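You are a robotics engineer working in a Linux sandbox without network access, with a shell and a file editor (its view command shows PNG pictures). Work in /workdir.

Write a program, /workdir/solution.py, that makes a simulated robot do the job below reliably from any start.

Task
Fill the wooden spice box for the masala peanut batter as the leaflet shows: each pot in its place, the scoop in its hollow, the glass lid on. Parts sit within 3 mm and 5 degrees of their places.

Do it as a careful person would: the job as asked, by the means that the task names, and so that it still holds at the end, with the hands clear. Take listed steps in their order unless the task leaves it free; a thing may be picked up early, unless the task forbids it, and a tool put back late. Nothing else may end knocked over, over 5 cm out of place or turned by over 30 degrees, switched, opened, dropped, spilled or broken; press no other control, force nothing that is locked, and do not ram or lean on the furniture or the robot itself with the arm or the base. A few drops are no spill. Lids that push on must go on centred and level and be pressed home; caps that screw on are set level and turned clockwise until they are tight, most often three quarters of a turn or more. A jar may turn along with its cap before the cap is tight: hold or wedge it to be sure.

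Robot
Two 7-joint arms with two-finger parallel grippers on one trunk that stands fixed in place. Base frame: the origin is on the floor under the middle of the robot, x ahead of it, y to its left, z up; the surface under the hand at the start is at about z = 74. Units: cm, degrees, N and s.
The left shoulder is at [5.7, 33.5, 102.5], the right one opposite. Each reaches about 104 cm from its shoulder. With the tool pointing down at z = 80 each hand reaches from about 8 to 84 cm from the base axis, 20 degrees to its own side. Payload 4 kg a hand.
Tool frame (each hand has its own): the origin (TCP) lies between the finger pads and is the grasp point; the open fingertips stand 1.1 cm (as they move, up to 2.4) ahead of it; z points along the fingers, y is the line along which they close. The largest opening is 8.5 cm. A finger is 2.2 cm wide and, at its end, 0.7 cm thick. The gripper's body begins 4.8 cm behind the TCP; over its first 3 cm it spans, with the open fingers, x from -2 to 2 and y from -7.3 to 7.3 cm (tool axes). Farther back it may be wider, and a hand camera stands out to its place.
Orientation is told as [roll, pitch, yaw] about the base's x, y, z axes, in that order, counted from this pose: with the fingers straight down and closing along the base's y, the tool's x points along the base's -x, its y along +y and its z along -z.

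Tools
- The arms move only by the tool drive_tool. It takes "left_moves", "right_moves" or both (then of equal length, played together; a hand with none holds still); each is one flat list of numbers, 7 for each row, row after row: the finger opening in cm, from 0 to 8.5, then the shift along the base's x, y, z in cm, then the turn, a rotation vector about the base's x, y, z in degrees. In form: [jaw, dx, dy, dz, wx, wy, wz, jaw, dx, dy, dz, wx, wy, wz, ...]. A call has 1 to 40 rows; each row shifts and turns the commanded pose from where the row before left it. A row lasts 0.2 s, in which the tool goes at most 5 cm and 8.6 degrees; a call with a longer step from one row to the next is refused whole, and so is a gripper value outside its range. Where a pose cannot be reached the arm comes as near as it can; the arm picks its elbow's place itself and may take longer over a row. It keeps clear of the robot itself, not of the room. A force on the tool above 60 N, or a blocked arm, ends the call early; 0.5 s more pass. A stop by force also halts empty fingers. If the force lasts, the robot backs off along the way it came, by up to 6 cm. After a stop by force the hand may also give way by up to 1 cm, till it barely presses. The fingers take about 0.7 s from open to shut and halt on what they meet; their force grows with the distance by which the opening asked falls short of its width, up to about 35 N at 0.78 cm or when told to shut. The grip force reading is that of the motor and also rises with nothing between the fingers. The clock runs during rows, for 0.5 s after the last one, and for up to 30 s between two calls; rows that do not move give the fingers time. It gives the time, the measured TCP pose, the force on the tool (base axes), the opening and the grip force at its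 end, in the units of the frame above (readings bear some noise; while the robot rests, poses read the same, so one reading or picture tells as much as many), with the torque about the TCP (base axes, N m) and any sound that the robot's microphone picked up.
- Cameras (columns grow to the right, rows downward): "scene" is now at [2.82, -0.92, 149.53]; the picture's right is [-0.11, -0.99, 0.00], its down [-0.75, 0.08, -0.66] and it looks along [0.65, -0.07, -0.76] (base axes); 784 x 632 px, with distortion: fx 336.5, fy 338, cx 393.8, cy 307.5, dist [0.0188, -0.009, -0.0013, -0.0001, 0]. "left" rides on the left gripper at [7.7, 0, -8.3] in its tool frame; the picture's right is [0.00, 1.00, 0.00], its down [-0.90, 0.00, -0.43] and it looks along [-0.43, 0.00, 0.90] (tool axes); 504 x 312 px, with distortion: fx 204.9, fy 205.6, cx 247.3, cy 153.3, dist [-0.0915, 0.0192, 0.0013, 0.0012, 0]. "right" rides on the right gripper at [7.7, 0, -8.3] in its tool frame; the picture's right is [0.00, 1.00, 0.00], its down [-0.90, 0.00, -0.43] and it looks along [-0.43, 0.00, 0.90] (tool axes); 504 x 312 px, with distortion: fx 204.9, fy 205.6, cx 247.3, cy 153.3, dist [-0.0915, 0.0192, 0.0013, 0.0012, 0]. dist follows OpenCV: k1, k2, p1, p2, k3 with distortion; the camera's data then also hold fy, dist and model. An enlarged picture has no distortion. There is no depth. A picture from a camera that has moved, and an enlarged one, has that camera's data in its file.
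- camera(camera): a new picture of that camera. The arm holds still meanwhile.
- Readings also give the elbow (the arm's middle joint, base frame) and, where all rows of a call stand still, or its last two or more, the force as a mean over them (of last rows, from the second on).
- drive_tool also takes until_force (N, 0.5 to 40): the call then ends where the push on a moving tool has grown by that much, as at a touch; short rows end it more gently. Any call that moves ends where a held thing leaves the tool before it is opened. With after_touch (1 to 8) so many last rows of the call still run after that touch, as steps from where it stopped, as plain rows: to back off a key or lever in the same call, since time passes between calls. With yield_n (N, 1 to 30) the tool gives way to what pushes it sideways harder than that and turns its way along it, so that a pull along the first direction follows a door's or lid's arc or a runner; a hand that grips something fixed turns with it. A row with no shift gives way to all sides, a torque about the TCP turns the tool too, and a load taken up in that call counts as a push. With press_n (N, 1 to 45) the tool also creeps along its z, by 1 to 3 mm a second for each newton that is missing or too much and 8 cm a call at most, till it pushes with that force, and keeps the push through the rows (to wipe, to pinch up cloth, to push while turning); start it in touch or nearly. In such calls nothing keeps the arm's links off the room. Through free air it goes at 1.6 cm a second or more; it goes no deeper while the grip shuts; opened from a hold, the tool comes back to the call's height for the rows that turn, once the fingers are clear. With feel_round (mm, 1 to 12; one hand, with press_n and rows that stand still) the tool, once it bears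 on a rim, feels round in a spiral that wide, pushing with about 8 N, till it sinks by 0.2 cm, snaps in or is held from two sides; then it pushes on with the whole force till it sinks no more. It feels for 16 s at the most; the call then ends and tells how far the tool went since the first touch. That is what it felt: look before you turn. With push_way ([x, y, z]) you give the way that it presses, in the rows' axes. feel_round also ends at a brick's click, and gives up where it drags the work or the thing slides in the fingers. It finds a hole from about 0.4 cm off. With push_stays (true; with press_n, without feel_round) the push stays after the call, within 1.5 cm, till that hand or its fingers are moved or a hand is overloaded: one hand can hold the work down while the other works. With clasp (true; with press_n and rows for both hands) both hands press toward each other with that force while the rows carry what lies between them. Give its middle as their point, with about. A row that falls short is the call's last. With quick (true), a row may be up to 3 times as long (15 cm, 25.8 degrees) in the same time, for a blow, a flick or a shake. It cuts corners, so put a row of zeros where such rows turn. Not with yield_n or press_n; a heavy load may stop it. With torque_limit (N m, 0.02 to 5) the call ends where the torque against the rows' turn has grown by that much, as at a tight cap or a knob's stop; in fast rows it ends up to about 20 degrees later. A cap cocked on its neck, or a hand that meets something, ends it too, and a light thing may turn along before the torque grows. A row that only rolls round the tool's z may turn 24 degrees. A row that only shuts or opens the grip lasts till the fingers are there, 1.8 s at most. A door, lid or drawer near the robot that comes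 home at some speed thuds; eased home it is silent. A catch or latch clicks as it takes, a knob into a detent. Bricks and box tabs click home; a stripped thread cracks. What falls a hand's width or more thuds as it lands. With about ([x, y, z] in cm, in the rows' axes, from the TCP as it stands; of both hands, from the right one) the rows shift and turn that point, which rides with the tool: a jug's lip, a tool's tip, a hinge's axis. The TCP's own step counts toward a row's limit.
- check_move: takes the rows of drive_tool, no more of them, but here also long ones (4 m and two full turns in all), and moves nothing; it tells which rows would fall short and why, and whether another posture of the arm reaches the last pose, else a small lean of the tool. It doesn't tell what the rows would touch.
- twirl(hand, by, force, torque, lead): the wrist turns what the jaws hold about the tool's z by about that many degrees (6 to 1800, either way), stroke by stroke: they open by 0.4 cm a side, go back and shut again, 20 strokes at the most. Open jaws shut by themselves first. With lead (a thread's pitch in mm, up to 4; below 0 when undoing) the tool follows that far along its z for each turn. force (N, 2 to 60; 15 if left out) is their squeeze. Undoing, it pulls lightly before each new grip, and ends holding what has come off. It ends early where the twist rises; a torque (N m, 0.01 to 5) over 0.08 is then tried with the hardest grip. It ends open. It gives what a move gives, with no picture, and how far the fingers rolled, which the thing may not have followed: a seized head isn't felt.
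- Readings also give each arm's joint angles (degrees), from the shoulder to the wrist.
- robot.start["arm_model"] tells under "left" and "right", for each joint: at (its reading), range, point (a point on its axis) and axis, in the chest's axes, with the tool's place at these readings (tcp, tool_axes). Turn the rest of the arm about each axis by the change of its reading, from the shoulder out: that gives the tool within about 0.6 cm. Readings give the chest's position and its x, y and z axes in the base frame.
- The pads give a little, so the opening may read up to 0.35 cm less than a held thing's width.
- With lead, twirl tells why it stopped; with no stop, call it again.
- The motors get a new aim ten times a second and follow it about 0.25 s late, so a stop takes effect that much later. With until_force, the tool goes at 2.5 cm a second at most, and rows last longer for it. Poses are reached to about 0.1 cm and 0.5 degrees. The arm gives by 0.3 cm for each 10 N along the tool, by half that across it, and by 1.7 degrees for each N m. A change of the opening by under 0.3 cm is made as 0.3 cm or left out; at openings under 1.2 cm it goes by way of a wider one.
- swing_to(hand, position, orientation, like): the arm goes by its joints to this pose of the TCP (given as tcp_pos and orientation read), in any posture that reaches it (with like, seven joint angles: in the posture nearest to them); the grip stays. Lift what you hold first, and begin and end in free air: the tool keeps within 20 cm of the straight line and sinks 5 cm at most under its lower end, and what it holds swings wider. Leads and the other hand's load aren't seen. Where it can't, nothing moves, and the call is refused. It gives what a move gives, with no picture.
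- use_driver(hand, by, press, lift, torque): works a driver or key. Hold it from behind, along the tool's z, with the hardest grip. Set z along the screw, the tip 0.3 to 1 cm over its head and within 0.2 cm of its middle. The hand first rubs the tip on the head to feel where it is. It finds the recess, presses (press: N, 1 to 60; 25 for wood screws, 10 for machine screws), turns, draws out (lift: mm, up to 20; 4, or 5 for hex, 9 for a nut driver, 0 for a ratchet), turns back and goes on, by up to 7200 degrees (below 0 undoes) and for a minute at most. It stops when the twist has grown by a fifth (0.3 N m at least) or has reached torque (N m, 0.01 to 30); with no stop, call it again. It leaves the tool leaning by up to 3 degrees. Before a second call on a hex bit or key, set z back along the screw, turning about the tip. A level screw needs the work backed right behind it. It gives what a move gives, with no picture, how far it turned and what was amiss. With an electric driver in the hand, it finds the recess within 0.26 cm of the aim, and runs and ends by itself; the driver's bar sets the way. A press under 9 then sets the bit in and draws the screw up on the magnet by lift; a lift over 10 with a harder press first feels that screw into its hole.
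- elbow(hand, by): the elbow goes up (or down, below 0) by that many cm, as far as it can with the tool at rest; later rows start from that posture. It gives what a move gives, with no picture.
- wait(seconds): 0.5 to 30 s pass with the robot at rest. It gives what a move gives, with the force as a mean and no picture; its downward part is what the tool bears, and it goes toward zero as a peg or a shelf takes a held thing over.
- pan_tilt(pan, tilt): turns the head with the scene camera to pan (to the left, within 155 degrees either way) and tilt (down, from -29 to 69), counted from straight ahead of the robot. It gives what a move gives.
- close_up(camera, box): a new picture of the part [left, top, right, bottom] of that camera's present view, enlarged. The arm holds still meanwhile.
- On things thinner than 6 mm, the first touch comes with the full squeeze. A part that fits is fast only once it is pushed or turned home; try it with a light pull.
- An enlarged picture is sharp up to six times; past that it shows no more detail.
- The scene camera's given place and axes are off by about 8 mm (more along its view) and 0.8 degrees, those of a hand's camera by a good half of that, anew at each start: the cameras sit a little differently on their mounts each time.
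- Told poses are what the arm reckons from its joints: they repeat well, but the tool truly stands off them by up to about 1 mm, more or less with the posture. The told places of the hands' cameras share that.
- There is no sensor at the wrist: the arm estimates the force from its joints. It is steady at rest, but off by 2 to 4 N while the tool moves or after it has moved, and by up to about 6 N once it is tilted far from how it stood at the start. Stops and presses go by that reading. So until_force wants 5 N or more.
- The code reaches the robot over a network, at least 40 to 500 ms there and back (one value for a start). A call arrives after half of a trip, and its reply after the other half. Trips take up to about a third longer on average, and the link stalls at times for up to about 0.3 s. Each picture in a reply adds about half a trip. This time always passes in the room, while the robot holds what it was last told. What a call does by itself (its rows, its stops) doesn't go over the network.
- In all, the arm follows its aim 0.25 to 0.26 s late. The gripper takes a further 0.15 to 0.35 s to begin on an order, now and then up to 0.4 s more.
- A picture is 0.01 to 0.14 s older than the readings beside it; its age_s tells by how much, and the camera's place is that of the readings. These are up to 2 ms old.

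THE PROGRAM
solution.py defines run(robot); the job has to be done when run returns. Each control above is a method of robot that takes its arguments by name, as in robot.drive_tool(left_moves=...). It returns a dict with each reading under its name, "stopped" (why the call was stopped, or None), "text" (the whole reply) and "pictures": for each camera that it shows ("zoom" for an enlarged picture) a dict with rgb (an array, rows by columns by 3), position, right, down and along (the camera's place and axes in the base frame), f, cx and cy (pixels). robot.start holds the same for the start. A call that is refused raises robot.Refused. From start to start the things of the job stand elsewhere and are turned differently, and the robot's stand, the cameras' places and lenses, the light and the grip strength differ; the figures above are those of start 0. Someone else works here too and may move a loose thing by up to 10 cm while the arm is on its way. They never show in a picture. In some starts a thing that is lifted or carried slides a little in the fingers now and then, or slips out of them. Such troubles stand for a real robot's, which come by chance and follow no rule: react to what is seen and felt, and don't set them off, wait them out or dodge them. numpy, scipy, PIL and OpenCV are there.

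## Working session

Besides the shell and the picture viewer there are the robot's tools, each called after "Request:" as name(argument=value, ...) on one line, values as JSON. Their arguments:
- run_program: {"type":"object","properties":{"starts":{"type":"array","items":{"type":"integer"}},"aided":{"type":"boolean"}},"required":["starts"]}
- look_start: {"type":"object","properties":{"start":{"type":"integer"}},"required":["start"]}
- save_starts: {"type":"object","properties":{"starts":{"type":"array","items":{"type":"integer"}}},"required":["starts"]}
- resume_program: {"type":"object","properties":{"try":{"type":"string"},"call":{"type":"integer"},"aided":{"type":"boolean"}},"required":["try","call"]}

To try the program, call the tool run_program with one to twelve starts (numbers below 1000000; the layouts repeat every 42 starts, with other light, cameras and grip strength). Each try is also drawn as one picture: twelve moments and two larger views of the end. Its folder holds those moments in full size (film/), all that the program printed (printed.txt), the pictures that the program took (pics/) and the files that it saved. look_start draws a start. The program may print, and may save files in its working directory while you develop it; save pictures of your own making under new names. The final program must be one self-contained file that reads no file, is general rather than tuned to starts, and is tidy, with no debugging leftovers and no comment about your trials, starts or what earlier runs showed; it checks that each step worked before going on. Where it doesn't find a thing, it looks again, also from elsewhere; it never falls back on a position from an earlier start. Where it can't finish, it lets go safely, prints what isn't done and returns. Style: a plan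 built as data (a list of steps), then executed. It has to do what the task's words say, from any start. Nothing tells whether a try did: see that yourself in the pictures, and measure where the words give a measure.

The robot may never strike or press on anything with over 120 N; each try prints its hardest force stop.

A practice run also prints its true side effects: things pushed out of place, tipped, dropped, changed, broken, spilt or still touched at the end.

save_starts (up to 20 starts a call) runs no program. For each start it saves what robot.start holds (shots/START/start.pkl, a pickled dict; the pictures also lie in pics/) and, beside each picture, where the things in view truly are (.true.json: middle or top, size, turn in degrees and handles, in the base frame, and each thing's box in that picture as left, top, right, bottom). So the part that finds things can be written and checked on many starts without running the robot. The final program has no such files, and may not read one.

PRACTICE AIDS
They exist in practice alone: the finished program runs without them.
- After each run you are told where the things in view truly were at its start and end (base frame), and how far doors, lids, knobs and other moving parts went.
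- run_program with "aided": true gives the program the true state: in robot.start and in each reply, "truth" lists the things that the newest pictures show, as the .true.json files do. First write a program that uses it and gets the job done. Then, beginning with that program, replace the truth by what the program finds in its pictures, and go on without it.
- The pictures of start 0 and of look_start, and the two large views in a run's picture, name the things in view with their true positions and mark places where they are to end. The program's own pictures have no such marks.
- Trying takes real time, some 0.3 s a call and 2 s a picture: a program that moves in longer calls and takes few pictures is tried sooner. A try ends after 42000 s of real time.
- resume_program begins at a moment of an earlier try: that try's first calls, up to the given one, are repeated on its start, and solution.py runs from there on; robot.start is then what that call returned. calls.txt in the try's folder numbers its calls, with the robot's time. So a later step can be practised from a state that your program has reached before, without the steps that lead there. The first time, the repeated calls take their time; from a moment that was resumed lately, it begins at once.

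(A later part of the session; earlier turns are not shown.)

Request:
run_program(starts=[46,49], aided=true)

```text
start 46: the program ran to its end; ended at 1482 s after 846 calls; force stops 0; side effects: none; picture: runs/015_start46/film.png
truly, at the start (base frame, cm): wooden spice box middle [73.2, -6.3, 75.6], turned -89.0 degrees; red chilli pot middle [80.7, 11.7, 77.3], turned 120.0 degrees; white salt pot middle [64.6, 28.9, 77.3], turned 122.0 degrees; green mint pot middle [57.7, -27.6, 77.3], turned -89.0 degrees; blue cumin pot middle [63.7, 14.3, 77.3], turned -136.0 degrees; yellow turmeric pot middle [66.4, -59.4, 76.5], turned -83.0 degrees; black pepper pot middle [55.9, 0.0, 76.5], turned -3.0 degrees; pink rock salt pot middle [59.2, -35.0, 77.3], turned -15.0 degrees; purple carom pot middle [56.3, -13.1, 76.5], turned 174.0 degrees; orange chaat pot middle [72.7, 21.0, 77.3], turned -92.0 degrees; wooden scoop middle [72.3, 39.9, 74.8], turned 47.0 degrees; glass lid middle [74.1, -36.0, 78.0], turned 0.0 degrees; lid tray middle [69.7, -36.0, 74.7], turned -90.0 degrees; spice tray middle [69.7, 21.0, 74.7], turned -90.0 degrees
truly, at the end (base frame, cm): wooden spice box middle [73.2, -6.2, 75.6], turned -89.0 degrees; red chilli pot middle [81.7, 0.6, 77.1], turned 91.0 degrees; white salt pot middle [81.7, -6.2, 77.1], turned 91.0 degrees; green mint pot middle [81.8, -13.0, 77.1], turned -179.0 degrees; blue cumin pot middle [74.9, 0.5, 77.1], turned -180.0 degrees; yellow turmeric pot middle [75.0, -6.3, 77.1], turned -90.0 degrees; black pepper pot middle [75.1, -13.1, 77.1], turned 0.0 degrees; pink rock salt pot middle [68.1, 0.5, 77.1], turned -180.0 degrees; purple carom pot middle [68.2, -6.2, 77.1], turned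 -180.0 degrees; orange chaat pot middle [68.3, -13.1, 77.1], turned -90.0 degrees; wooden scoop middle [63.7, -6.3, 77.4], turned -90.0 degrees; glass lid middle [73.2, -6.3, 79.2], turned 91.0 degrees; lid tray middle [69.7, -36.0, 74.7], turned -90.0 degrees
red: CHAOS row 0
   examine red true [81.1, 10.4, 77.6] 124.0 tilt 6 | got ([81.2, 10.5, 77.5], 34, 5, False)
white: CHAOS row 6
   examine white true [73.2, 11.4, 77.3] 106.0 tilt 0 | got ([73.2, 11.5, 77.3], 16, 1, False)
green: CHAOS row 5
   examine green true [71.3, -19.6, 77.2] -89.0 tilt 62 | got ([71.3, -19.7, 77.2], 1, 64, True)
   hand over True
   examine green true [73.3, 10.9, 77.2] -76.0 tilt 90 | got ([73.4, 11.0, 77.2], 14, 89, True)
green: it is not upright yet
   hand over True
   examine green true [59.0, -45.4, 77.3] -135.0 tilt 0 | got ([59.1, -45.2, 77.4], 45, 6, False)
blue: CHAOS row 7
   examine blue true [75.5, 0.1, 79.1] -171.0 tilt 45 | got ([75.5, 0.2, 79.2], 8, 45, False)
yellow: CHAOS row 12
   examine yellow true [72.1, -25.2, 81.5] -89.0 tilt 1 | got ([72.1, -25.2, 81.6], 1, 1, False)
black: CHAOS row 4
   examine black true [66.0, -7.1, 79.7] -1.0 tilt 0 | got ([66.0, -6.9, 79.7], -1, 2, False)
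pink: CHAOS row 10
   examine pink true [68.2, -6.3, 78.1] 1.0 tilt 46 | got ([68.2, -6.2, 78.1], 0, 46, True)
   hand over True
   examine pink true [56.0, 0.0, 76.5] -3.0 tilt 180 | got ([56.1, -0.1, 76.6], 86, 176, True)
pink: it is not upright yet
   hand over True
   examine pink true [54.0, -3.5, 76.5] 180.0 tilt 0 | got ([54.0, -3.4, 76.5], 0, 0, False)
purple: CHAOS row 2
   examine purple true [55.3, -8.3, 76.4] 177.0 tilt 90 | got ([55.4, -8.3, 76.4], -3, 90, True)
   hand over True
   examine purple true [53.9, -3.2, 76.5] 179.0 tilt 0 | got ([54.0, -3.2, 76.5], -1, 0, False)
orange: CHAOS row 12
   examine orange true [66.7, -13.7, 79.6] -13.0 tilt 90 | got ([66.7, -13.6, 79.5], 78, 90, True)
   hand over True
   examine orange true [56.2, 0.0, 76.5] -94.0 tilt 0 | got ([56.1, -0.1, 76.5], -3, 8, False)
scoop: CHAOS row 12
   examine scoop true [67.1, 11.1, 75.8] -28.0 tilt 90 | got ([67.1, 11.2, 75.9], -27, 87, True)
   hand over True
   examine scoop true [60.7, 21.2, 75.6] 45.0 tilt 0 | got ([60.8, 21.2, 75.7], 44, 1, False)
lid: CHAOS row 5
   examine lid true [73.9, -25.9, 80.9] 33.0 tilt 11 | got False
lid: the lid is not where it seemed to be
   examine lid true [73.9, -25.9, 80.9] 33.0 tilt 11 | got ([73.9, -25.9, 80.9], 124, 11, False)
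bad []
calls 846 clock 1482.3 cpu 178 feels 2 aligns 0

start 49: the program ran to its end; ended at 2166 s after 1253 calls; force stops 0; side effects: spice rock salt on the floor; picture: runs/015_start49/film.png
truly, at the start (base frame, cm): wooden spice box middle [73.2, -7.7, 75.6], turned -94.0 degrees; red chilli pot middle [57.7, 27.3, 77.3], turned -94.0 degrees; white salt pot middle [65.1, 13.2, 77.3], turned -44.0 degrees; green mint pot middle [59.2, -34.4, 77.3], turned -102.0 degrees; blue cumin pot middle [80.0, 23.2, 77.3], turned -99.0 degrees; yellow turmeric pot middle [61.3, -55.3, 76.5], turned 40.0 degrees; black pepper pot middle [70.6, 27.4, 77.3], turned 123.0 degrees; pink rock salt pot middle [58.4, -43.8, 77.3], turned -33.0 degrees; purple carom pot middle [82.1, 11.2, 77.3], turned -91.0 degrees; orange chaat pot middle [73.2, 19.7, 77.3], turned -93.0 degrees; wooden scoop middle [51.3, 13.5, 74.8], turned -103.0 degrees; glass lid middle [74.1, -36.0, 78.0], turned 0.0 degrees; lid tray middle [69.7, -36.0, 74.7], turned -90.0 degrees; spice tray middle [70.2, 19.7, 74.7], turned -91.0 degrees
truly, at the end (base frame, cm): wooden spice box middle [73.2, -7.7, 75.6], turned -94.0 degrees; red chilli pot middle [82.4, -1.4, 77.1], turned 86.0 degrees; white salt pot middle [59.8, 11.7, 77.2], turned 44.0 degrees; green mint pot middle [81.4, -15.0, 77.1], turned 176.0 degrees; blue cumin pot middle [75.5, -0.9, 77.1], turned 86.0 degrees; yellow turmeric pot middle [75.1, -7.7, 77.1], turned -4.0 degrees; black pepper pot middle [74.5, -14.6, 77.1], turned 176.0 degrees; pink rock salt pot middle [65.0, -13.4, 2.4], turned 127.0 degrees; purple carom pot middle [58.2, -27.2, 77.2], turned 47.0 degrees; orange chaat pot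 middle [67.8, -14.0, 77.1], turned 176.0 degrees; wooden scoop middle [52.7, 11.5, 75.0], turned -97.0 degrees; glass lid middle [73.3, -7.6, 79.2], turned 86.0 degrees; lid tray middle [69.7, -36.0, 74.7], turned -90.0 degrees
, False)
   examine pink true [65.0, -13.4, 2.4] 127.0 tilt 90 | got ([82.0, 10.9, 77.2], -2, 2, False)
pink: no grasp suits it
   examine pink true [65.0, -13.4, 2.4] 127.0 tilt 90 | got ([82.0, 11.0, 77.2], -1, 1, False)
   examine pink true [65.0, -13.4, 2.4] 127.0 tilt 90 | got ([82.0, 11.0, 77.2], -2, 1, False)
pink: it is not between the fingers
   examine pink true [65.0, -13.4, 2.4] 127.0 tilt 90 | got ([82.0, 10.9, 77.2], -2, 1, False)
   examine purple true [82.1, 11.2, 77.3] -91.0 tilt 0 | got ([82.5, 10.9, 77.5], -3, 15, False)
purple: it is not between the fingers
   examine purple true [82.1, 11.2, 77.3] -91.0 tilt 0 | got False
purple: the purple is not where it seemed to be
purple: the purple is nowhere to be seen
   examine purple true [82.1, 11.2, 77.3] -91.0 tilt 0 | got ([82.0, 10.9, 77.6], -2, 93, True)
   hand over True
   examine purple true [59.9, 11.9, 82.0] 179.0 tilt 90 | got ([59.9, 11.8, 82.0], -1, 90, True)
purple: it is not upright yet
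   hand over True
   examine purple true [58.0, -31.5, 77.3] 45.0 tilt 0 | got ([58.1, -31.7, 77.3], 45, 8, False)
purple: CHAOS row 0
   examine purple true [58.3, -27.0, 77.2] -140.0 tilt 90 | got ([58.2, -27.3, 77.1], 37, 91, True)
orange: CHAOS row 15
   examine orange true [71.8, 15.5, 77.2] -118.0 tilt 90 | got ([71.8, 15.2, 77.2], 0, 91, True)
   hand over True
   examine orange true [59.6, 11.3, 82.0] -134.0 tilt 90 | got ([59.5, 11.2, 82.0], 46, 90, True)
orange: it is not upright yet
   hand over True
   examine orange true [59.4, 11.0, 82.1] 135.0 tilt 0 | got ([59.4, 11.0, 82.1], 45, 1, False)
scoop: CHAOS row 0
   examine scoop true [52.7, 11.5, 75.0] -97.0 tilt 90 | got ([52.6, 11.5, 75.1], -97, 96, True)
scoop: the fingers met something on the way down
   examine scoop true [52.7, 11.5, 75.0] -97.0 tilt 90 | got ([52.7, 11.4, 75.0], -97, 96, True)
scoop: the fingers met something on the way down
   examine scoop true [52.7, 11.5, 75.0] -97.0 tilt 90 | got ([52.6, 11.4, 75.1], -97, 96, True)
scoop: the fingers met something on the way down
   examine scoop true [52.7, 11.5, 75.0] -97.0 tilt 90 | got ([52.6, 11.5, 75.1], -97, 98, True)
scoop: the fingers met something on the way down
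   examine scoop true [52.7, 11.5, 75.0] -97.0 tilt 90 | got ([52.6, 11.5, 75.0], -97, 96, True)
lid: CHAOS row 4
   examine lid true [73.8, -28.2, 80.9] 28.0 tilt 10 | got ([73.7, -28.3, 80.7], 119, 11, False)
bad ['white', 'pink', 'purple', 'scoop']
calls 1253 clock 2165.7 cpu 306 feels -8 aligns -8
```

```bash
cd /workdir/runs; cat 015_start49/printed.txt | head -24; grep -n "hand_over\|set_down<relay\|take<relay\|hand over" 015_start46/notes.txt | grep -v "fit \|merit" | cut -c1-190 | head -64
```

```text
red: CHAOS row 4
   examine red true [67.5, 21.3, 77.2] -11.0 tilt 90 | got ([67.5, 21.1, 77.2], 55, 91, True)
   examine red true [67.5, 21.3, 77.2] -15.0 tilt 90 | got ([67.5, 21.1, 77.2], 55, 92, True)
red: it is not upright yet
   hand over True
   examine red true [59.5, 19.0, 77.3] 135.0 tilt 0 | got ([59.8, 18.9, 77.3], 44, 9, False)
white: CHAOS row 2
   examine white true [75.7, 11.3, 77.2] -39.0 tilt 90 | got ([75.8, 11.1, 77.2], 51, 90, True)
   hand over True
   examine white true [59.8, 12.0, 77.2] -31.0 tilt 90 | got ([59.7, 11.9, 77.2], 0, 90, True)
white: it is not upright yet
   hand over True
   examine white true [59.8, 11.8, 77.2] 88.0 tilt 90 | got ([59.7, 11.7, 77.2], -1, 90, True)
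white: it is not upright yet
   hand over True
   examine white true [59.7, 11.6, 77.2] 148.0 tilt 90 | got False
white: the white is not where it seemed to be
   examine white true [59.7, 11.6, 77.2] 148.0 tilt 90 | got False
white: the white is not where it seemed to be
green: CHAOS row 4
   examine green true [72.7, -20.3, 77.3] 88.0 tilt 153 | got ([72.6, -20.2, 77.2], -1, 159, True)
   hand over True
   examine green true [60.0, 11.8, 82.1] -135.0 tilt 0 | got ([59.9, 11.8, 82.1], 45, 0, False)
blue: CHAOS row 3
270:158 PIC 60 right green take<relay
273:160 drive r 3 set_jaw<take<relay 274.5 [71.48, -21.37, 78.93] [0.5, 45.5, -89.1] w 4.8 19.2 F [1.7, -0.8, -2.1]  
274:161 drive r 8 move<take<relay 276.7 [71.45, -21.39, 86.9] [0.1, 46.0, -88.8] w 4.8 18.6 F [2.4, -0.4, -2.2]  
275:164 drive r 26 move<hand_over<_hand_over 282.9 [59.98, -0.01, 92.96] [-59.9, -15.2, 179.9] w 4.8 18.5 F [2.5, -1.1, -2.4]  
276:165 drive l 16 move<hand_over<_hand_over 286.7 [60.08, 11.67, 100.68] [31.8, 39.0, 130.2] w 6.31 0.1 F [0.1, 0.1, 0.9]  
277:166 drive l 23 feel<hand_over<_hand_over 291.9 [59.63, 4.04, 94.0] [31.9, 39.0, 130.2] w 6.31 0.1 F [0.9, 0.3, 0.2]  
278:167 drive l 3 set_jaw<hand_over<_hand_over 293.5 [59.86, 4.23, 93.98] [31.5, 39.0, 130.3] w 5.08 20.6 F [2.6, 1.7, 0.3]  
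279:168 drive r 3 set_jaw<hand_over<_hand_over 295.1 [59.95, 0.06, 92.98] [-59.9, -15.3, 179.7] w 6.31 0.1 F [2.1, -0.7, -0.7]  
280:169 drive r 10 move<hand_over<_hand_over 297.7 [61.27, -8.61, 97.81] [-59.9, -15.3, 179.7] w 6.31 0.0 F [2.8, -0.2, -2.2]  
281:170 drive r 16 move<hand_over<_hand_over 301.5 [41.96, -53.99, 104.03] [0.1, 5.0, 155.3] w 6.31 0.1 F [0.4, -0.7, -0.2]  
282:PRINT    hand over True
283:171 drive l 10 move<set_down<relay 304.2 [73.13, 11.68, 87.52] [-0.1, 20.0, 105.2] w 5.04 21.0 F [0.7, 0.1, -0.4]  
284:172 drive l 19 feel<set_down<relay 309.0 [73.2, 11.66, 80.13] [-0.1, 20.1, 105.3] w 5.04 21.1 F [-1.2, 0.8, 0.4] stopped in row 19 (left hand): the force on the tool changed by as muc 
325:198 PIC 72 left green take<relay
327:199 drive l 3 set_jaw<take<relay 350.2 [72.82, 10.88, 79.77] [1.2, 21.0, -165.2] w 4.8 18.3 F [0.7, -1.4, -0.1]  
328:200 drive l 7 move<take<relay 352.2 [72.86, 10.9, 87.61] [1.2, 21.0, -165.1] w 4.8 18.3 F [0.1, -1.0, -2.3]  
329:203 drive l 19 move<hand_over<_hand_over 357.0 [60.0, 0.02, 93.02] [29.9, 44.7, 119.9] w 4.8 18.4 F [0.5, 0.5, 1.1]  
330:204 drive r 15 move<hand_over<_hand_over 360.6 [59.4, -12.58, 97.74] [-56.1, -10.2, 170.5] w 6.31 0.0 F [2.9, -1.0, 0.1]  
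331:205 drive r 23 feel<hand_over<_hand_over 365.8 [59.81, -4.31, 92.23] [-56.1, -10.2, 170.1] w 6.31 0.0 F [2.9, -0.5, -1.8]  
332:206 drive r 3 set_jaw<hand_over<_hand_over 367.4 [59.87, -4.28, 92.44] [-56.3, -10.1, 170.2] w 4.84 18.5 F [3.4, -0.7, 2.2]  
333:207 drive l 3 set_jaw<hand_over<_hand_over 369.0 [60.04, 0.01, 92.99] [30.2, 44.9, 120.2] w 6.31 0.2 F [0.2, -0.3, 0.9]  
334:208 drive l 10 move<hand_over<_hand_over 371.6 [61.33, 7.86, 99.15] [30.2, 45.0, 120.2] w 6.31 0.1 F [1.3, 0.1, -0.3]  
335:209 drive l 18 move<hand_over<_hand_over 375.8 [41.98, 54.01, 104.07] [0.1, 4.7, -154.9] w 6.31 0.0 F [0.1, -0.9, -1.1]  
336:PRINT    hand over True
337:210 drive r 17 move<set_down<relay 380.1 [58.6, -45.76, 87.46] [-0.1, 19.9, -135.0] w 4.84 19.1 F [1.8, -0.2, -1.1]  
338:211 drive r 19 feel<set_down<relay 384.6 [58.64, -45.73, 80.14] [0.2, 20.2, -134.9] w 4.8 18.4 F [1.2, -0.8, -0.5] stopped in row 19 (right hand): the force on the tool changed by as mu 
633:423 PIC 140 left pink take<relay
635:424 drive l 3 set_jaw<take<relay 716.5 [66.52, -6.2, 80.16] [0.1, -34.1, 0.6] w 4.8 18.2 F [1.1, -1.1, -0.9]  
636:425 drive l 7 move<take<relay 718.5 [66.6, -6.24, 86.26] [0.1, -34.1, 0.7] w 4.8 18.7 F [1.6, -0.3, -0.5]  
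644:435 drive l 28 move<hand_over<_hand_over 725.9 [59.91, 0.05, 92.97] [0.3, 30.0, 119.9] w 4.8 19.1 F [1.4, -0.4, -1.1]  
645:436 drive r 15 move<hand_over<_hand_over 729.5 [62.98, -12.77, 94.6] [-71.0, 6.6, -168.7] w 6.28 0.1 F [1.8, -0.3, -1.4]  
646:437 drive r 23 feel<hand_over<_hand_over 734.7 [61.64, -3.35, 91.44] [-71.0, 6.6, -168.7] w 6.28 0.0 F [2.6, -0.7, -1.6]  
647:438 drive r 3 set_jaw<hand_over<_hand_over 736.3 [61.63, -3.34, 91.45] [-71.0, 6.6, -168.7] w 4.8 19.8 F [1.6, -0.2, -0.2]  
648:439 drive l 3 set_jaw<hand_over<_hand_over 737.9 [59.9, 0.01, 93.03] [0.1, 30.1, 119.8] w 6.31 0.1 F [1.5, 0.2, -1.2]  
649:440 drive l 10 move<hand_over<_hand_over 740.5 [57.37, 4.37, 101.65] [0.1, 30.1, 119.8] w 6.31 0.1 F [1.8, 0.7, -0.1]  
650:441 drive l 17 move<hand_over<_hand_over 744.5 [42.01, 53.92, 103.98] [-0.1, 4.9, -155.2] w 6.31 0.0 F [1.5, 0.6, -1.1]  
651:PRINT    hand over True
652:442 drive r 18 move<set_down<relay 749.2 [55.92, -0.18, 87.68] [-0.3, 19.8, -93.4] w 4.8 19.8 F [2.1, -0.3, -0.3]  
653:443 drive r 21 feel<set_down<relay 754.3 [55.98, -0.13, 79.22] [-0.2, 19.8, -93.4] w 4.8 19.3 F [2.1, -0.7, -0.2] stopped in row 21 (right hand): the force on the tool changed by as mu 
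688:469 PIC 152 left pink take<relay
690:470 drive l 3 set_jaw<take<relay 798.3 [55.92, 0.28, 79.4] [-3.8, 19.0, 85.0] w 4.88 19.5 F [1.4, 0.2, 0.6]  
691:471 drive l 8 move<take<relay 800.5 [56.01, 0.3, 87.67] [-3.7, 19.0, 85.1] w 4.88 20.2 F [1.7, -0.1, -1.0]  
692:474 drive l 27 move<hand_over<_hand_over 806.9 [60.1, -0.06, 92.96] [90.0, 14.8, -179.9] w 4.88 20.0 F [1.2, 0.5, -0.6]  
693:475 drive r 36 move<hand_over<_hand_over 815.8 [58.94, -15.49, 92.88] [90.2, -14.8, 0.1] w 6.31 0.0 F [3.6, -0.1, -2.1]  
694:476 drive r 23 feel<hand_over<_hand_over 821.0 [58.85, -5.59, 92.82] [90.2, -14.8, 0.1] w 6.31 0.0 F [4.1, -1.1, -0.4]  
695:477 drive r 3 set_jaw<hand_over<_hand_over 822.8 [58.85, -5.61, 92.82] [90.2, -14.8, 0.1] w 4.92 20.1 F [3.6, -1.3, 0.1]  
696:478 drive l 3 set_jaw<hand_over<_hand_over 824.4 [60.11, -0.06, 92.94] [90.0, 14.8, -179.9] w 6.28 0.1 F [1.3, 0.3, 1.2]  
697:479 drive l 10 move<hand_over<_hand_over 827.0 [60.11, 9.92, 92.94] [90.0, 14.8, -179.9] w 6.28 0.0 F [1.3, 0.6, 1.0]  
698:480 drive l 17 move<hand_over<_hand_over 831.0 [41.99, 53.97, 104.09] [0.0, 5.1, -155.4] w 6.28 0.0 F [1.7, -0.4, -0.5]  
699:PRINT    hand over True
700:481 drive r 22 move<set_down<relay 836.7 [53.97, -3.82, 87.75] [0.0, 20.1, -90.2] w 4.88 19.8 F [1.9, -0.7, -1.3]  
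701:482 drive r 21 feel<set_down<relay 841.8 [53.89, -3.74, 79.1] [0.3, 20.4, -90.0] w 4.8 19.1 F [1.4, -0.8, -0.2] stopped in row 21 (right hand): the force on the tool changed by as mu 
800:555 PIC 178 left purple take<relay
802:556 drive l 3 set_jaw<take<relay 955.1 [55.13, -8.28, 79.05] [1.2, 14.9, 177.4] w 4.8 19.1 F [2.4, -0.5, -0.2]  
803:557 drive l 8 move<take<relay 957.3 [55.07, -8.29, 87.61] [1.3, 14.9, 177.4] w 4.8 18.4 F [1.9, -1.7, -1.9]  
804:560 drive l 18 move<hand_over<_hand_over 961.9 [60.07, 0.06, 92.99] [29.8, -15.0, -120.0] w 4.8 19.3 F [1.9, -1.0, -0.9]  
805:561 drive r 33 move<hand_over<_hand_over 969.0 [57.17, -11.24, 98.44] [50.9, -17.2, -3.8] w 6.31 0.1 F [2.6, 0.2, -1.6]  
806:562 drive r 23 feel<hand_over<_hand_over 974.2 [59.51, -3.62, 92.52] [50.9, -17.2, -3.9] w 6.31 0.1 F [4.0, -0.2, -0.7]  
807:563 drive r 3 set_jaw<hand_over<_hand_over 975.8 [59.47, -3.67, 92.47] [50.9, -17.1, -4.0] w 4.84 18.4 F [4.8, -0.8, -0.7]  
808:564 drive l 3 set_jaw<hand_over<_hand_over 977.4 [60.01, 0.04, 92.97] [29.8, -15.0, -120.0] w 6.31 0.0 F [2.5, -0.6, -0.2]  
809:565 drive l 10 move<hand_over<_hand_over 980.0 [56.81, 4.44, 101.38] [29.8, -15.0, -120.0] w 6.31 0.0 F [1.4, -0.3, -1.5]  
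810:566 drive l 16 move<hand_over<_hand_over 983.8 [42.01, 53.98, 103.96] [0.0, 5.2, -155.0] w 6.31 0.1 F [2.4, 0.3, -1.1]  
811:PRINT    hand over True
812:567 drive r 19 move<set_down<relay 989.0 [53.87, -3.8, 87.75] [0.1, 20.1, -90.0] w 4.84 18.9 F [1.7, -1.2, -1.5]  
```

```bash
cd /workdir/dev; wc -l src/*; cat src/10_head.py src/20_geom.py src/25_colour.py src/30_view.py
```

```text
   52 src/10_head.py
  164 src/20_geom.py
   55 src/25_colour.py
   68 src/30_view.py
  148 src/40_models.py
  114 src/45_fit.py
  126 src/50_find.py
   75 src/55_fallen.py
  197 src/60_arm.py
  109 src/70_grasp.py
  474 src/80_job.py
 1582 total
"""Fill the spice box as its leaflet shows: nine pots row by row, the scoop, the lid.

The scene camera finds the things roughly. The hand cameras, calibrated on the box, then
measure each part before it is taken, in the hand before it is set down, and in its place.
Units are cm, degrees and N; a pose is a 4 x 4 matrix in the robot's base frame.
"""
import itertools
from collections import namedtuple
from copy import copy
from functools import partial

import cv2
import numpy as np
from scipy.ndimage import gaussian_filter1d, maximum_filter1d
from scipy.optimize import least_squares
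from scipy.spatial.transform import Rotation

# ---------------------------------------------------------------- the plan

# stage is the leaflet's step; a cell is (row, column) with 1 = far or left, -1 = near or right.
Step = namedtuple("Step", "stage kind name cell")
PLAN = [
    Step(2, "pot", "red", (1, 1)),
    Step(2, "pot", "white", (1, 0)),
    Step(2, "pot", "green", (1, -1)),
    Step(3, "pot", "blue", (0, 1)),
    Step(3, "pot", "yellow", (0, 0)),
    Step(3, "pot", "black", (0, -1)),
    Step(4, "pot", "pink", (-1, 1)),
    Step(4, "pot", "purple", (-1, 0)),
    Step(4, "pot", "orange", (-1, -1)),
    Step(5, "scoop", "scoop", None),
    Step(6, "lid", "lid", None),
]

# ---------------------------------------------------------------- the parts' sizes

# Every part's frame has its origin in the middle of its underside, with z up.
TABLE_Z = 74.0
TRAY_FLOOR = 0.8
# Box: x points from the scoop's hollow to the far row.
BOX_HALF, BOX_TOP = (12.3, 10.5), 3.2
BLOCK_HALF, LEDGE = (11.6, 9.8), 2.0
CELL_MIDDLE, CELL_PITCH, CELL_HALF, CELL_FLOOR = 1.8, 6.8, 2.5, 0.6
HOLLOW_MIDDLE, HOLLOW_HALF, HOLLOW_FLOOR = -9.6, (1.43, 5.63), 2.6
POT_HALF, POT_HEIGHT, POT_ROUND = 2.4, 5.0, 0.2
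SPICE_HALF, SPICE_HEIGHT = 1.925, 4.5
# Scoop: x points from the bowl to the handle's end.
SCOOP_HALF, SCOOP_HEIGHT, BOWL_AT, BOWL_RADIUS = 5.25, 1.58, -4.02, 1.23
# Lid: x runs along its long side, as on the box.
LID_RIM, LID_WALL, KNOB_TOP, KNOB_RADIUS = 4.3, 0.55, 6.5, 1.2

# ---------------------------------------------------------------- geometry

Block = namedtuple("Block", "pose half")
CORNERS = np.array(list(itertools.product((-1.0, 1.0), repeat=3)))
FINGERS_DOWN = np.diag([1.0, -1.0, -1.0])


def frame(origin=(0, 0, 0), axes=np.eye(3)):
    pose = np.eye(4)
    pose[:3, :3], pose[:3, 3] = axes, origin
    return pose


def upright(x=0.0, y=0.0, z=0.0, yaw=0.0):
    return frame((x, y, z), Rotation.from_euler("z", yaw, degrees=True).as_matrix())


def nudge(six):
    """The small motion that a shift and a rotation vector describe."""
    return frame(six[:3], Rotation.from_rotvec(six[3:], degrees=True).as_matrix())


def apply(pose, points):
    return np.asarray(points, float) @ pose[:3, :3].T + pose[:3, 3]


def inverse(pose):
    return np.linalg.inv(pose)


def raised(pose, by):
    return upright(z=by) @ pose


def backed(tool, by):
    return tool @ frame((0, 0, -by))


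def yaw_of(pose):
    return np.degrees(np.arctan2(pose[1, 0], pose[0, 0]))


def lean_of(pose):
    return np.degrees(np.arccos(np.clip(pose[2, 2], -1, 1)))


def turn_between(one, other):
    return np.degrees(Rotation.from_matrix(one[:3, :3].T @ other[:3, :3]).magnitude())


def levelled(pose):
    return upright(*pose[:3, 3], yaw_of(pose))


def wrap(angle, period=360.0):
    return (angle + period / 2) % period - period / 2


def unit(vectors):
    return vectors / (np.linalg.norm(vectors, axis=-1, keepdims=True) + 1e-12)


def apart(one, other):
    return np.linalg.norm(one[:3, 3] - other[:3, 3])


def grid(xs, ys, step, z):
    """Points on a level rectangle, as rows by columns by 3."""
    x, y = np.meshgrid(np.arange(xs[0], xs[1] + step / 2, step), np.arange(ys[0], ys[1] + step / 2, step))
    return np.stack([x, y, np.full(x.shape, z)], -1)


def tool_axes(heading, tilt, roll=0.0):
    """Fingers down and leaning by tilt toward heading, with the camera on that side."""
    return Rotation.from_euler("ZYX", [heading, -tilt, roll], degrees=True).as_matrix() @ FINGERS_DOWN


def tool_angles(pose):
    heading, pitch, roll = Rotation.from_matrix(pose[:3, :3] @ FINGERS_DOWN).as_euler("ZYX", degrees=True)
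    return np.array([heading, -pitch, roll])


def block(pose, low, high):
    low, high = np.array(low, float), np.array(high, float)
    return Block(pose @ frame((low + high) / 2), np.abs(high - low) / 2)


def hidden(eye, points, blocks, margin=0.0):
    """Which points the blocks hide from the eye."""
    covered = np.zeros(len(points), bool)
    for pose, half in blocks:
        start = (eye - pose[:3, 3]) @ pose[:3, :3]
        way = (points - eye) @ pose[:3, :3]
        way = np.where(np.abs(way) < 1e-9, 1e-9, way)
        one, other = (-half - margin - start) / way, (half + margin - start) / way
        enter, leave = np.minimum(one, other).max(1), np.maximum(one, other).min(1)
        covered |= (enter < leave) & (enter < 1) & (leave > 0)
    return covered


def gap(points, blocks):
    """The least distance from the points to the blocks; below zero inside one."""
    least = 99.0
    for pose, half in blocks:
        out = np.abs((points - pose[:3, 3]) @ pose[:3, :3]) - half
        least = min(least, (np.linalg.norm(np.maximum(out, 0), axis=1) + np.minimum(out.max(1), 0)).min())
    return least


def fingertip(jaw):
    """How far the fingertips stand ahead of the TCP: their linkage swings on an arc."""
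    return np.sqrt(5.75 ** 2 - (jaw / 2 - 0.55) ** 2) - 3.3


def gripper_blocks(tool, jaw):
    tip, side = fingertip(jaw), jaw / 2
    blocks = [block(tool, (-4, -4.5, -16), (4, 4.5, -6.6))]
    for s in (-1, 1):
        blocks += [block(tool, (-1.1, s * side, tip - 3.75), (1.1, s * (side + 0.75), tip)),
                   block(tool, (-0.8, s * side, tip - 4.2), (0.8, s * (side + 1.4), tip - 1.5)),
                   block(tool, (-1.6, s * side, -6), (1.6, s * (side + 3.05), tip - 4.1)),
                   block(tool, (-2, 0, -7.8), (2, s * max(side + 3.05, 6.5), -6))]
    return blocks


def hand_blocks(jaw):
    """The gripper with its inner links and its camera, in the tool frame."""
    tool, side = np.eye(4), jaw / 2
    return gripper_blocks(tool, jaw) + [block(tool, (-2, -side - 1, -6), (2, side + 1, fingertip(jaw) - 5.2)),
                                        block(tool, (4, -5, -12), (10.5, 5, -7.3))]


def hand_points(jaw):
    lattice = np.array(list(itertools.product((-1, -0.5, 0, 0.5, 1), (-1, 0, 1), (-1, -0.5, 0, 0.5, 1))))
    return np.vstack([apply(pose, lattice * half) for pose, half in hand_blocks(jaw)])


def part_blocks(name, pose):
    if name == "box":
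        return [block(pose, (-BOX_HALF[0], -BOX_HALF[1], 0), (*BOX_HALF, BOX_TOP))]
    if name == "scoop":
        return [block(pose, (-SCOOP_HALF, -BOWL_RADIUS, 0), (BOWL_AT + BOWL_RADIUS, BOWL_RADIUS, SCOOP_HEIGHT)),
                block(pose, (BOWL_AT, -0.7, 0), (SCOOP_HALF, 0.7, SCOOP_HEIGHT))]
    if name == "lid":
        x, y = BOX_HALF
        return [block(pose, (-KNOB_RADIUS, -KNOB_RADIUS, LID_RIM), (KNOB_RADIUS, KNOB_RADIUS, KNOB_TOP))] + [
            wall for s in (-1, 1) for wall in (block(pose, (s * x, -y, 0), (s * (x - LID_WALL), y, LID_RIM)),
                                               block(pose, (-x, s * y, 0), (x, s * (y - LID_WALL), LID_RIM)))]
    return [block(pose, (-POT_HALF, -POT_HALF, 0), (POT_HALF, POT_HALF, POT_HEIGHT))]


def blocks_of(parts, but=None):
    return [one for name, pose in parts.items() if name != but for one in part_blocks(name, pose)]


def seat(step):
    """Where a step's part belongs, in the box's frame."""
    if step.kind == "pot":
        return upright(CELL_MIDDLE + step.cell[0] * CELL_PITCH, step.cell[1] * CELL_PITCH, CELL_FLOOR)
    if step.kind == "scoop":
        return upright(HOLLOW_MIDDLE, 0, HOLLOW_FLOOR, -90)
    return upright(z=LEDGE)


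# ---------------------------------------------------------------- colours

# Pictures are balanced so that the table has this colour.
TABLE_RGB = np.array([112.0, 130.0, 125.0])
# Hue, saturation, their spreads on the colour disc, then brightness and its spread as a log.
TONES = {
    "table": (163, 0.15, 0.035, 0.05, 0.48, 0.4),
    "tray": (36, 0.41, 0.025, 0.06, 0.60, 0.4),
    "wood": (24, 0.55, 0.03, 0.08, 0.42, 0.55),
    "brass": (44, 0.56, 0.03, 0.06, 0.70, 0.4),
    "scoop": (9, 0.58, 0.035, 0.08, 0.34, 0.4),
    "red": (3, 0.77, 0.04, 0.08, 0.52, 0.4),
    "white": (40, 0.06, 0.035, 0.07, 0.72, 0.3),
    "green": (122, 0.52, 0.12, 0.13, 0.38, 0.5),
    "blue": (223, 0.60, 0.07, 0.17, 0.45, 0.5),
    "yellow": (46, 0.83, 0.05, 0.10, 0.68, 0.45),
    "black": (30, 0.08, 0.05, 0.13, 0.18, 0.35),
    "pink": (342, 0.40, 0.06, 0.07, 0.64, 0.45),
    "purple": (277, 0.50, 0.09, 0.14, 0.38, 0.5),
    "orange": (23, 0.83, 0.04, 0.08, 0.66, 0.35),
}


def tone_tables():
    """For each tone, how likely each of 64 x 64 x 64 colours is to be that one."""
    levels = (np.arange(64, dtype=np.float32) + 0.5) / 64
    cube = np.stack(np.meshgrid(levels, levels, levels, indexing="ij"), -1).reshape(1, -1, 3)
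    hue, saturation, value = cv2.cvtColor(cube, cv2.COLOR_RGB2HSV)[0].T
    grain = (0.004 / value) ** 2
    odds = {}
    for name, (its_hue, its_saturation, across, along, its_value, spread) in TONES.items():
        turn = np.radians(hue - its_hue)
        across, along = across ** 2 + grain, along ** 2 + grain
        far = ((saturation * np.sin(turn)) ** 2 / across + (saturation * np.cos(turn) - its_saturation) ** 2 / along
               + (np.log(value / its_value) / spread) ** 2)
        odds[name] = np.exp(-0.5 * far) / np.sqrt(across * along) / spread
    total = sum(odds.values()) + 0.3
    return {name: (share / total).astype(np.float32).reshape(64, 64, 64) for name, share in odds.items()}


TONE_TABLES = tone_tables()


def likeness(colours, tone):
    index = (colours * 64 / np.maximum(colours.max(-1, keepdims=True) + 1, 256)).astype(int)
    return TONE_TABLES[tone][index[..., 0], index[..., 1], index[..., 2]]


def exposure(rgb):
    """How much brighter than usual the table is in a balanced picture."""
    colours = cv2.resize(rgb, None, fx=0.125, fy=0.125, interpolation=cv2.INTER_AREA) / TABLE_RGB
    table = (np.ptp(colours, axis=2) < 0.07 * colours.mean(2)) & (colours.mean(2) > 0.45)
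    return np.median(colours[table]) if table.mean() > 0.05 else 1.0


# ---------------------------------------------------------------- pictures

class View:
    """A picture with its camera. mount corrects the told pose, gain the colours; cover blocks the sight."""

    def __init__(self, picture, mount=np.eye(4), gain=1.0, cover=()):
        axes = np.stack([picture["right"], picture["down"], picture["along"]], 1)
        self.told = frame(picture["position"], axes)
        self.pose = self.told @ mount
        self.focal = np.array([picture["f"], picture.get("fy", picture["f"])])
        self.centre = np.array([picture["cx"], picture["cy"]]) - 0.5
        self.dist = np.array(picture.get("dist", np.zeros(5)), float)
        self.rgb = (picture["rgb"] * gain).astype(np.float32)
        self.rgb /= exposure(self.rgb)
        self.size = np.array(self.rgb.shape[1::-1])
        self.cover = list(cover)
        self.tones = {}

    @property
    def eye(self):
        return self.pose[:3, 3]

    def project(self, points, pose=None):
        pose = self.pose if pose is None else pose
        local = (np.asarray(points, float) - pose[:3, 3]) @ pose[:3, :3]
        depth = np.maximum(local[..., 2], 0.5)
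        x, y = local[..., 0] / depth, local[..., 1] / depth
        k1, k2, p1, p2, _ = self.dist
        r2 = np.minimum(x * x + y * y, 4.0)
        radial = 1 + k1 * r2 + k2 * r2 * r2
        bent = np.stack([x * radial + 2 * p1 * x * y + p2 * (r2 + 2 * x * x),
                         y * radial + p1 * (r2 + 2 * y * y) + 2 * p2 * x * y], -1)
        return bent * self.focal + self.centre

    def scale(self, points):
        """Pixels per cm at the points."""
        return self.focal[0] / np.maximum((points - self.eye) @ self.pose[:3, 2], 0.5)

    def inside(self, pixels, margin=1.0):
        return ((pixels >= margin) & (pixels <= self.size - 1 - margin)).all(-1)

    def sees(self, points, blocks=()):
        return (self.inside(self.project(points)) & ~hidden(self.eye, points, self.cover, -0.15)
                & ~hidden(self.eye, points, blocks, 0.1))

    def tone(self, name):
        """How much each pixel looks like that tone."""
        if name not in self.tones:
            self.tones[name] = cv2.GaussianBlur(likeness(self.rgb, name), (0, 0), 0.8)
        return self.tones[name]

    def sample(self, pixels, image=None):
        image = self.rgb if image is None else image
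        flat = pixels.reshape(-1, pixels.shape[-2], 2).astype(np.float32)
        values = cv2.remap(image, flat, None, cv2.INTER_LINEAR, borderMode=cv2.BORDER_REPLICATE)
        return values.reshape(pixels.shape[:-1] + image.shape[2:])


def white_balance(picture):
    """The gain that gives the table in this picture its usual colour."""
    view = View(picture)
    pixels = view.project(grid((48, 100), (-70, 70), 0.7, TABLE_Z))
    colours = view.sample(pixels[view.inside(pixels)][None], picture["rgb"])[0] + 1.0
    red, blue = np.log(colours[:, [0, 2]] / colours[:, [1]]).T
    table = (red < -0.02) & (red > -0.4) & (blue > -0.2) & (blue < 0.12) & (colours[:, 1] > 70)
    return TABLE_RGB / np.median(colours[table], 0) if table.sum() > 100 else np.ones(3)
```

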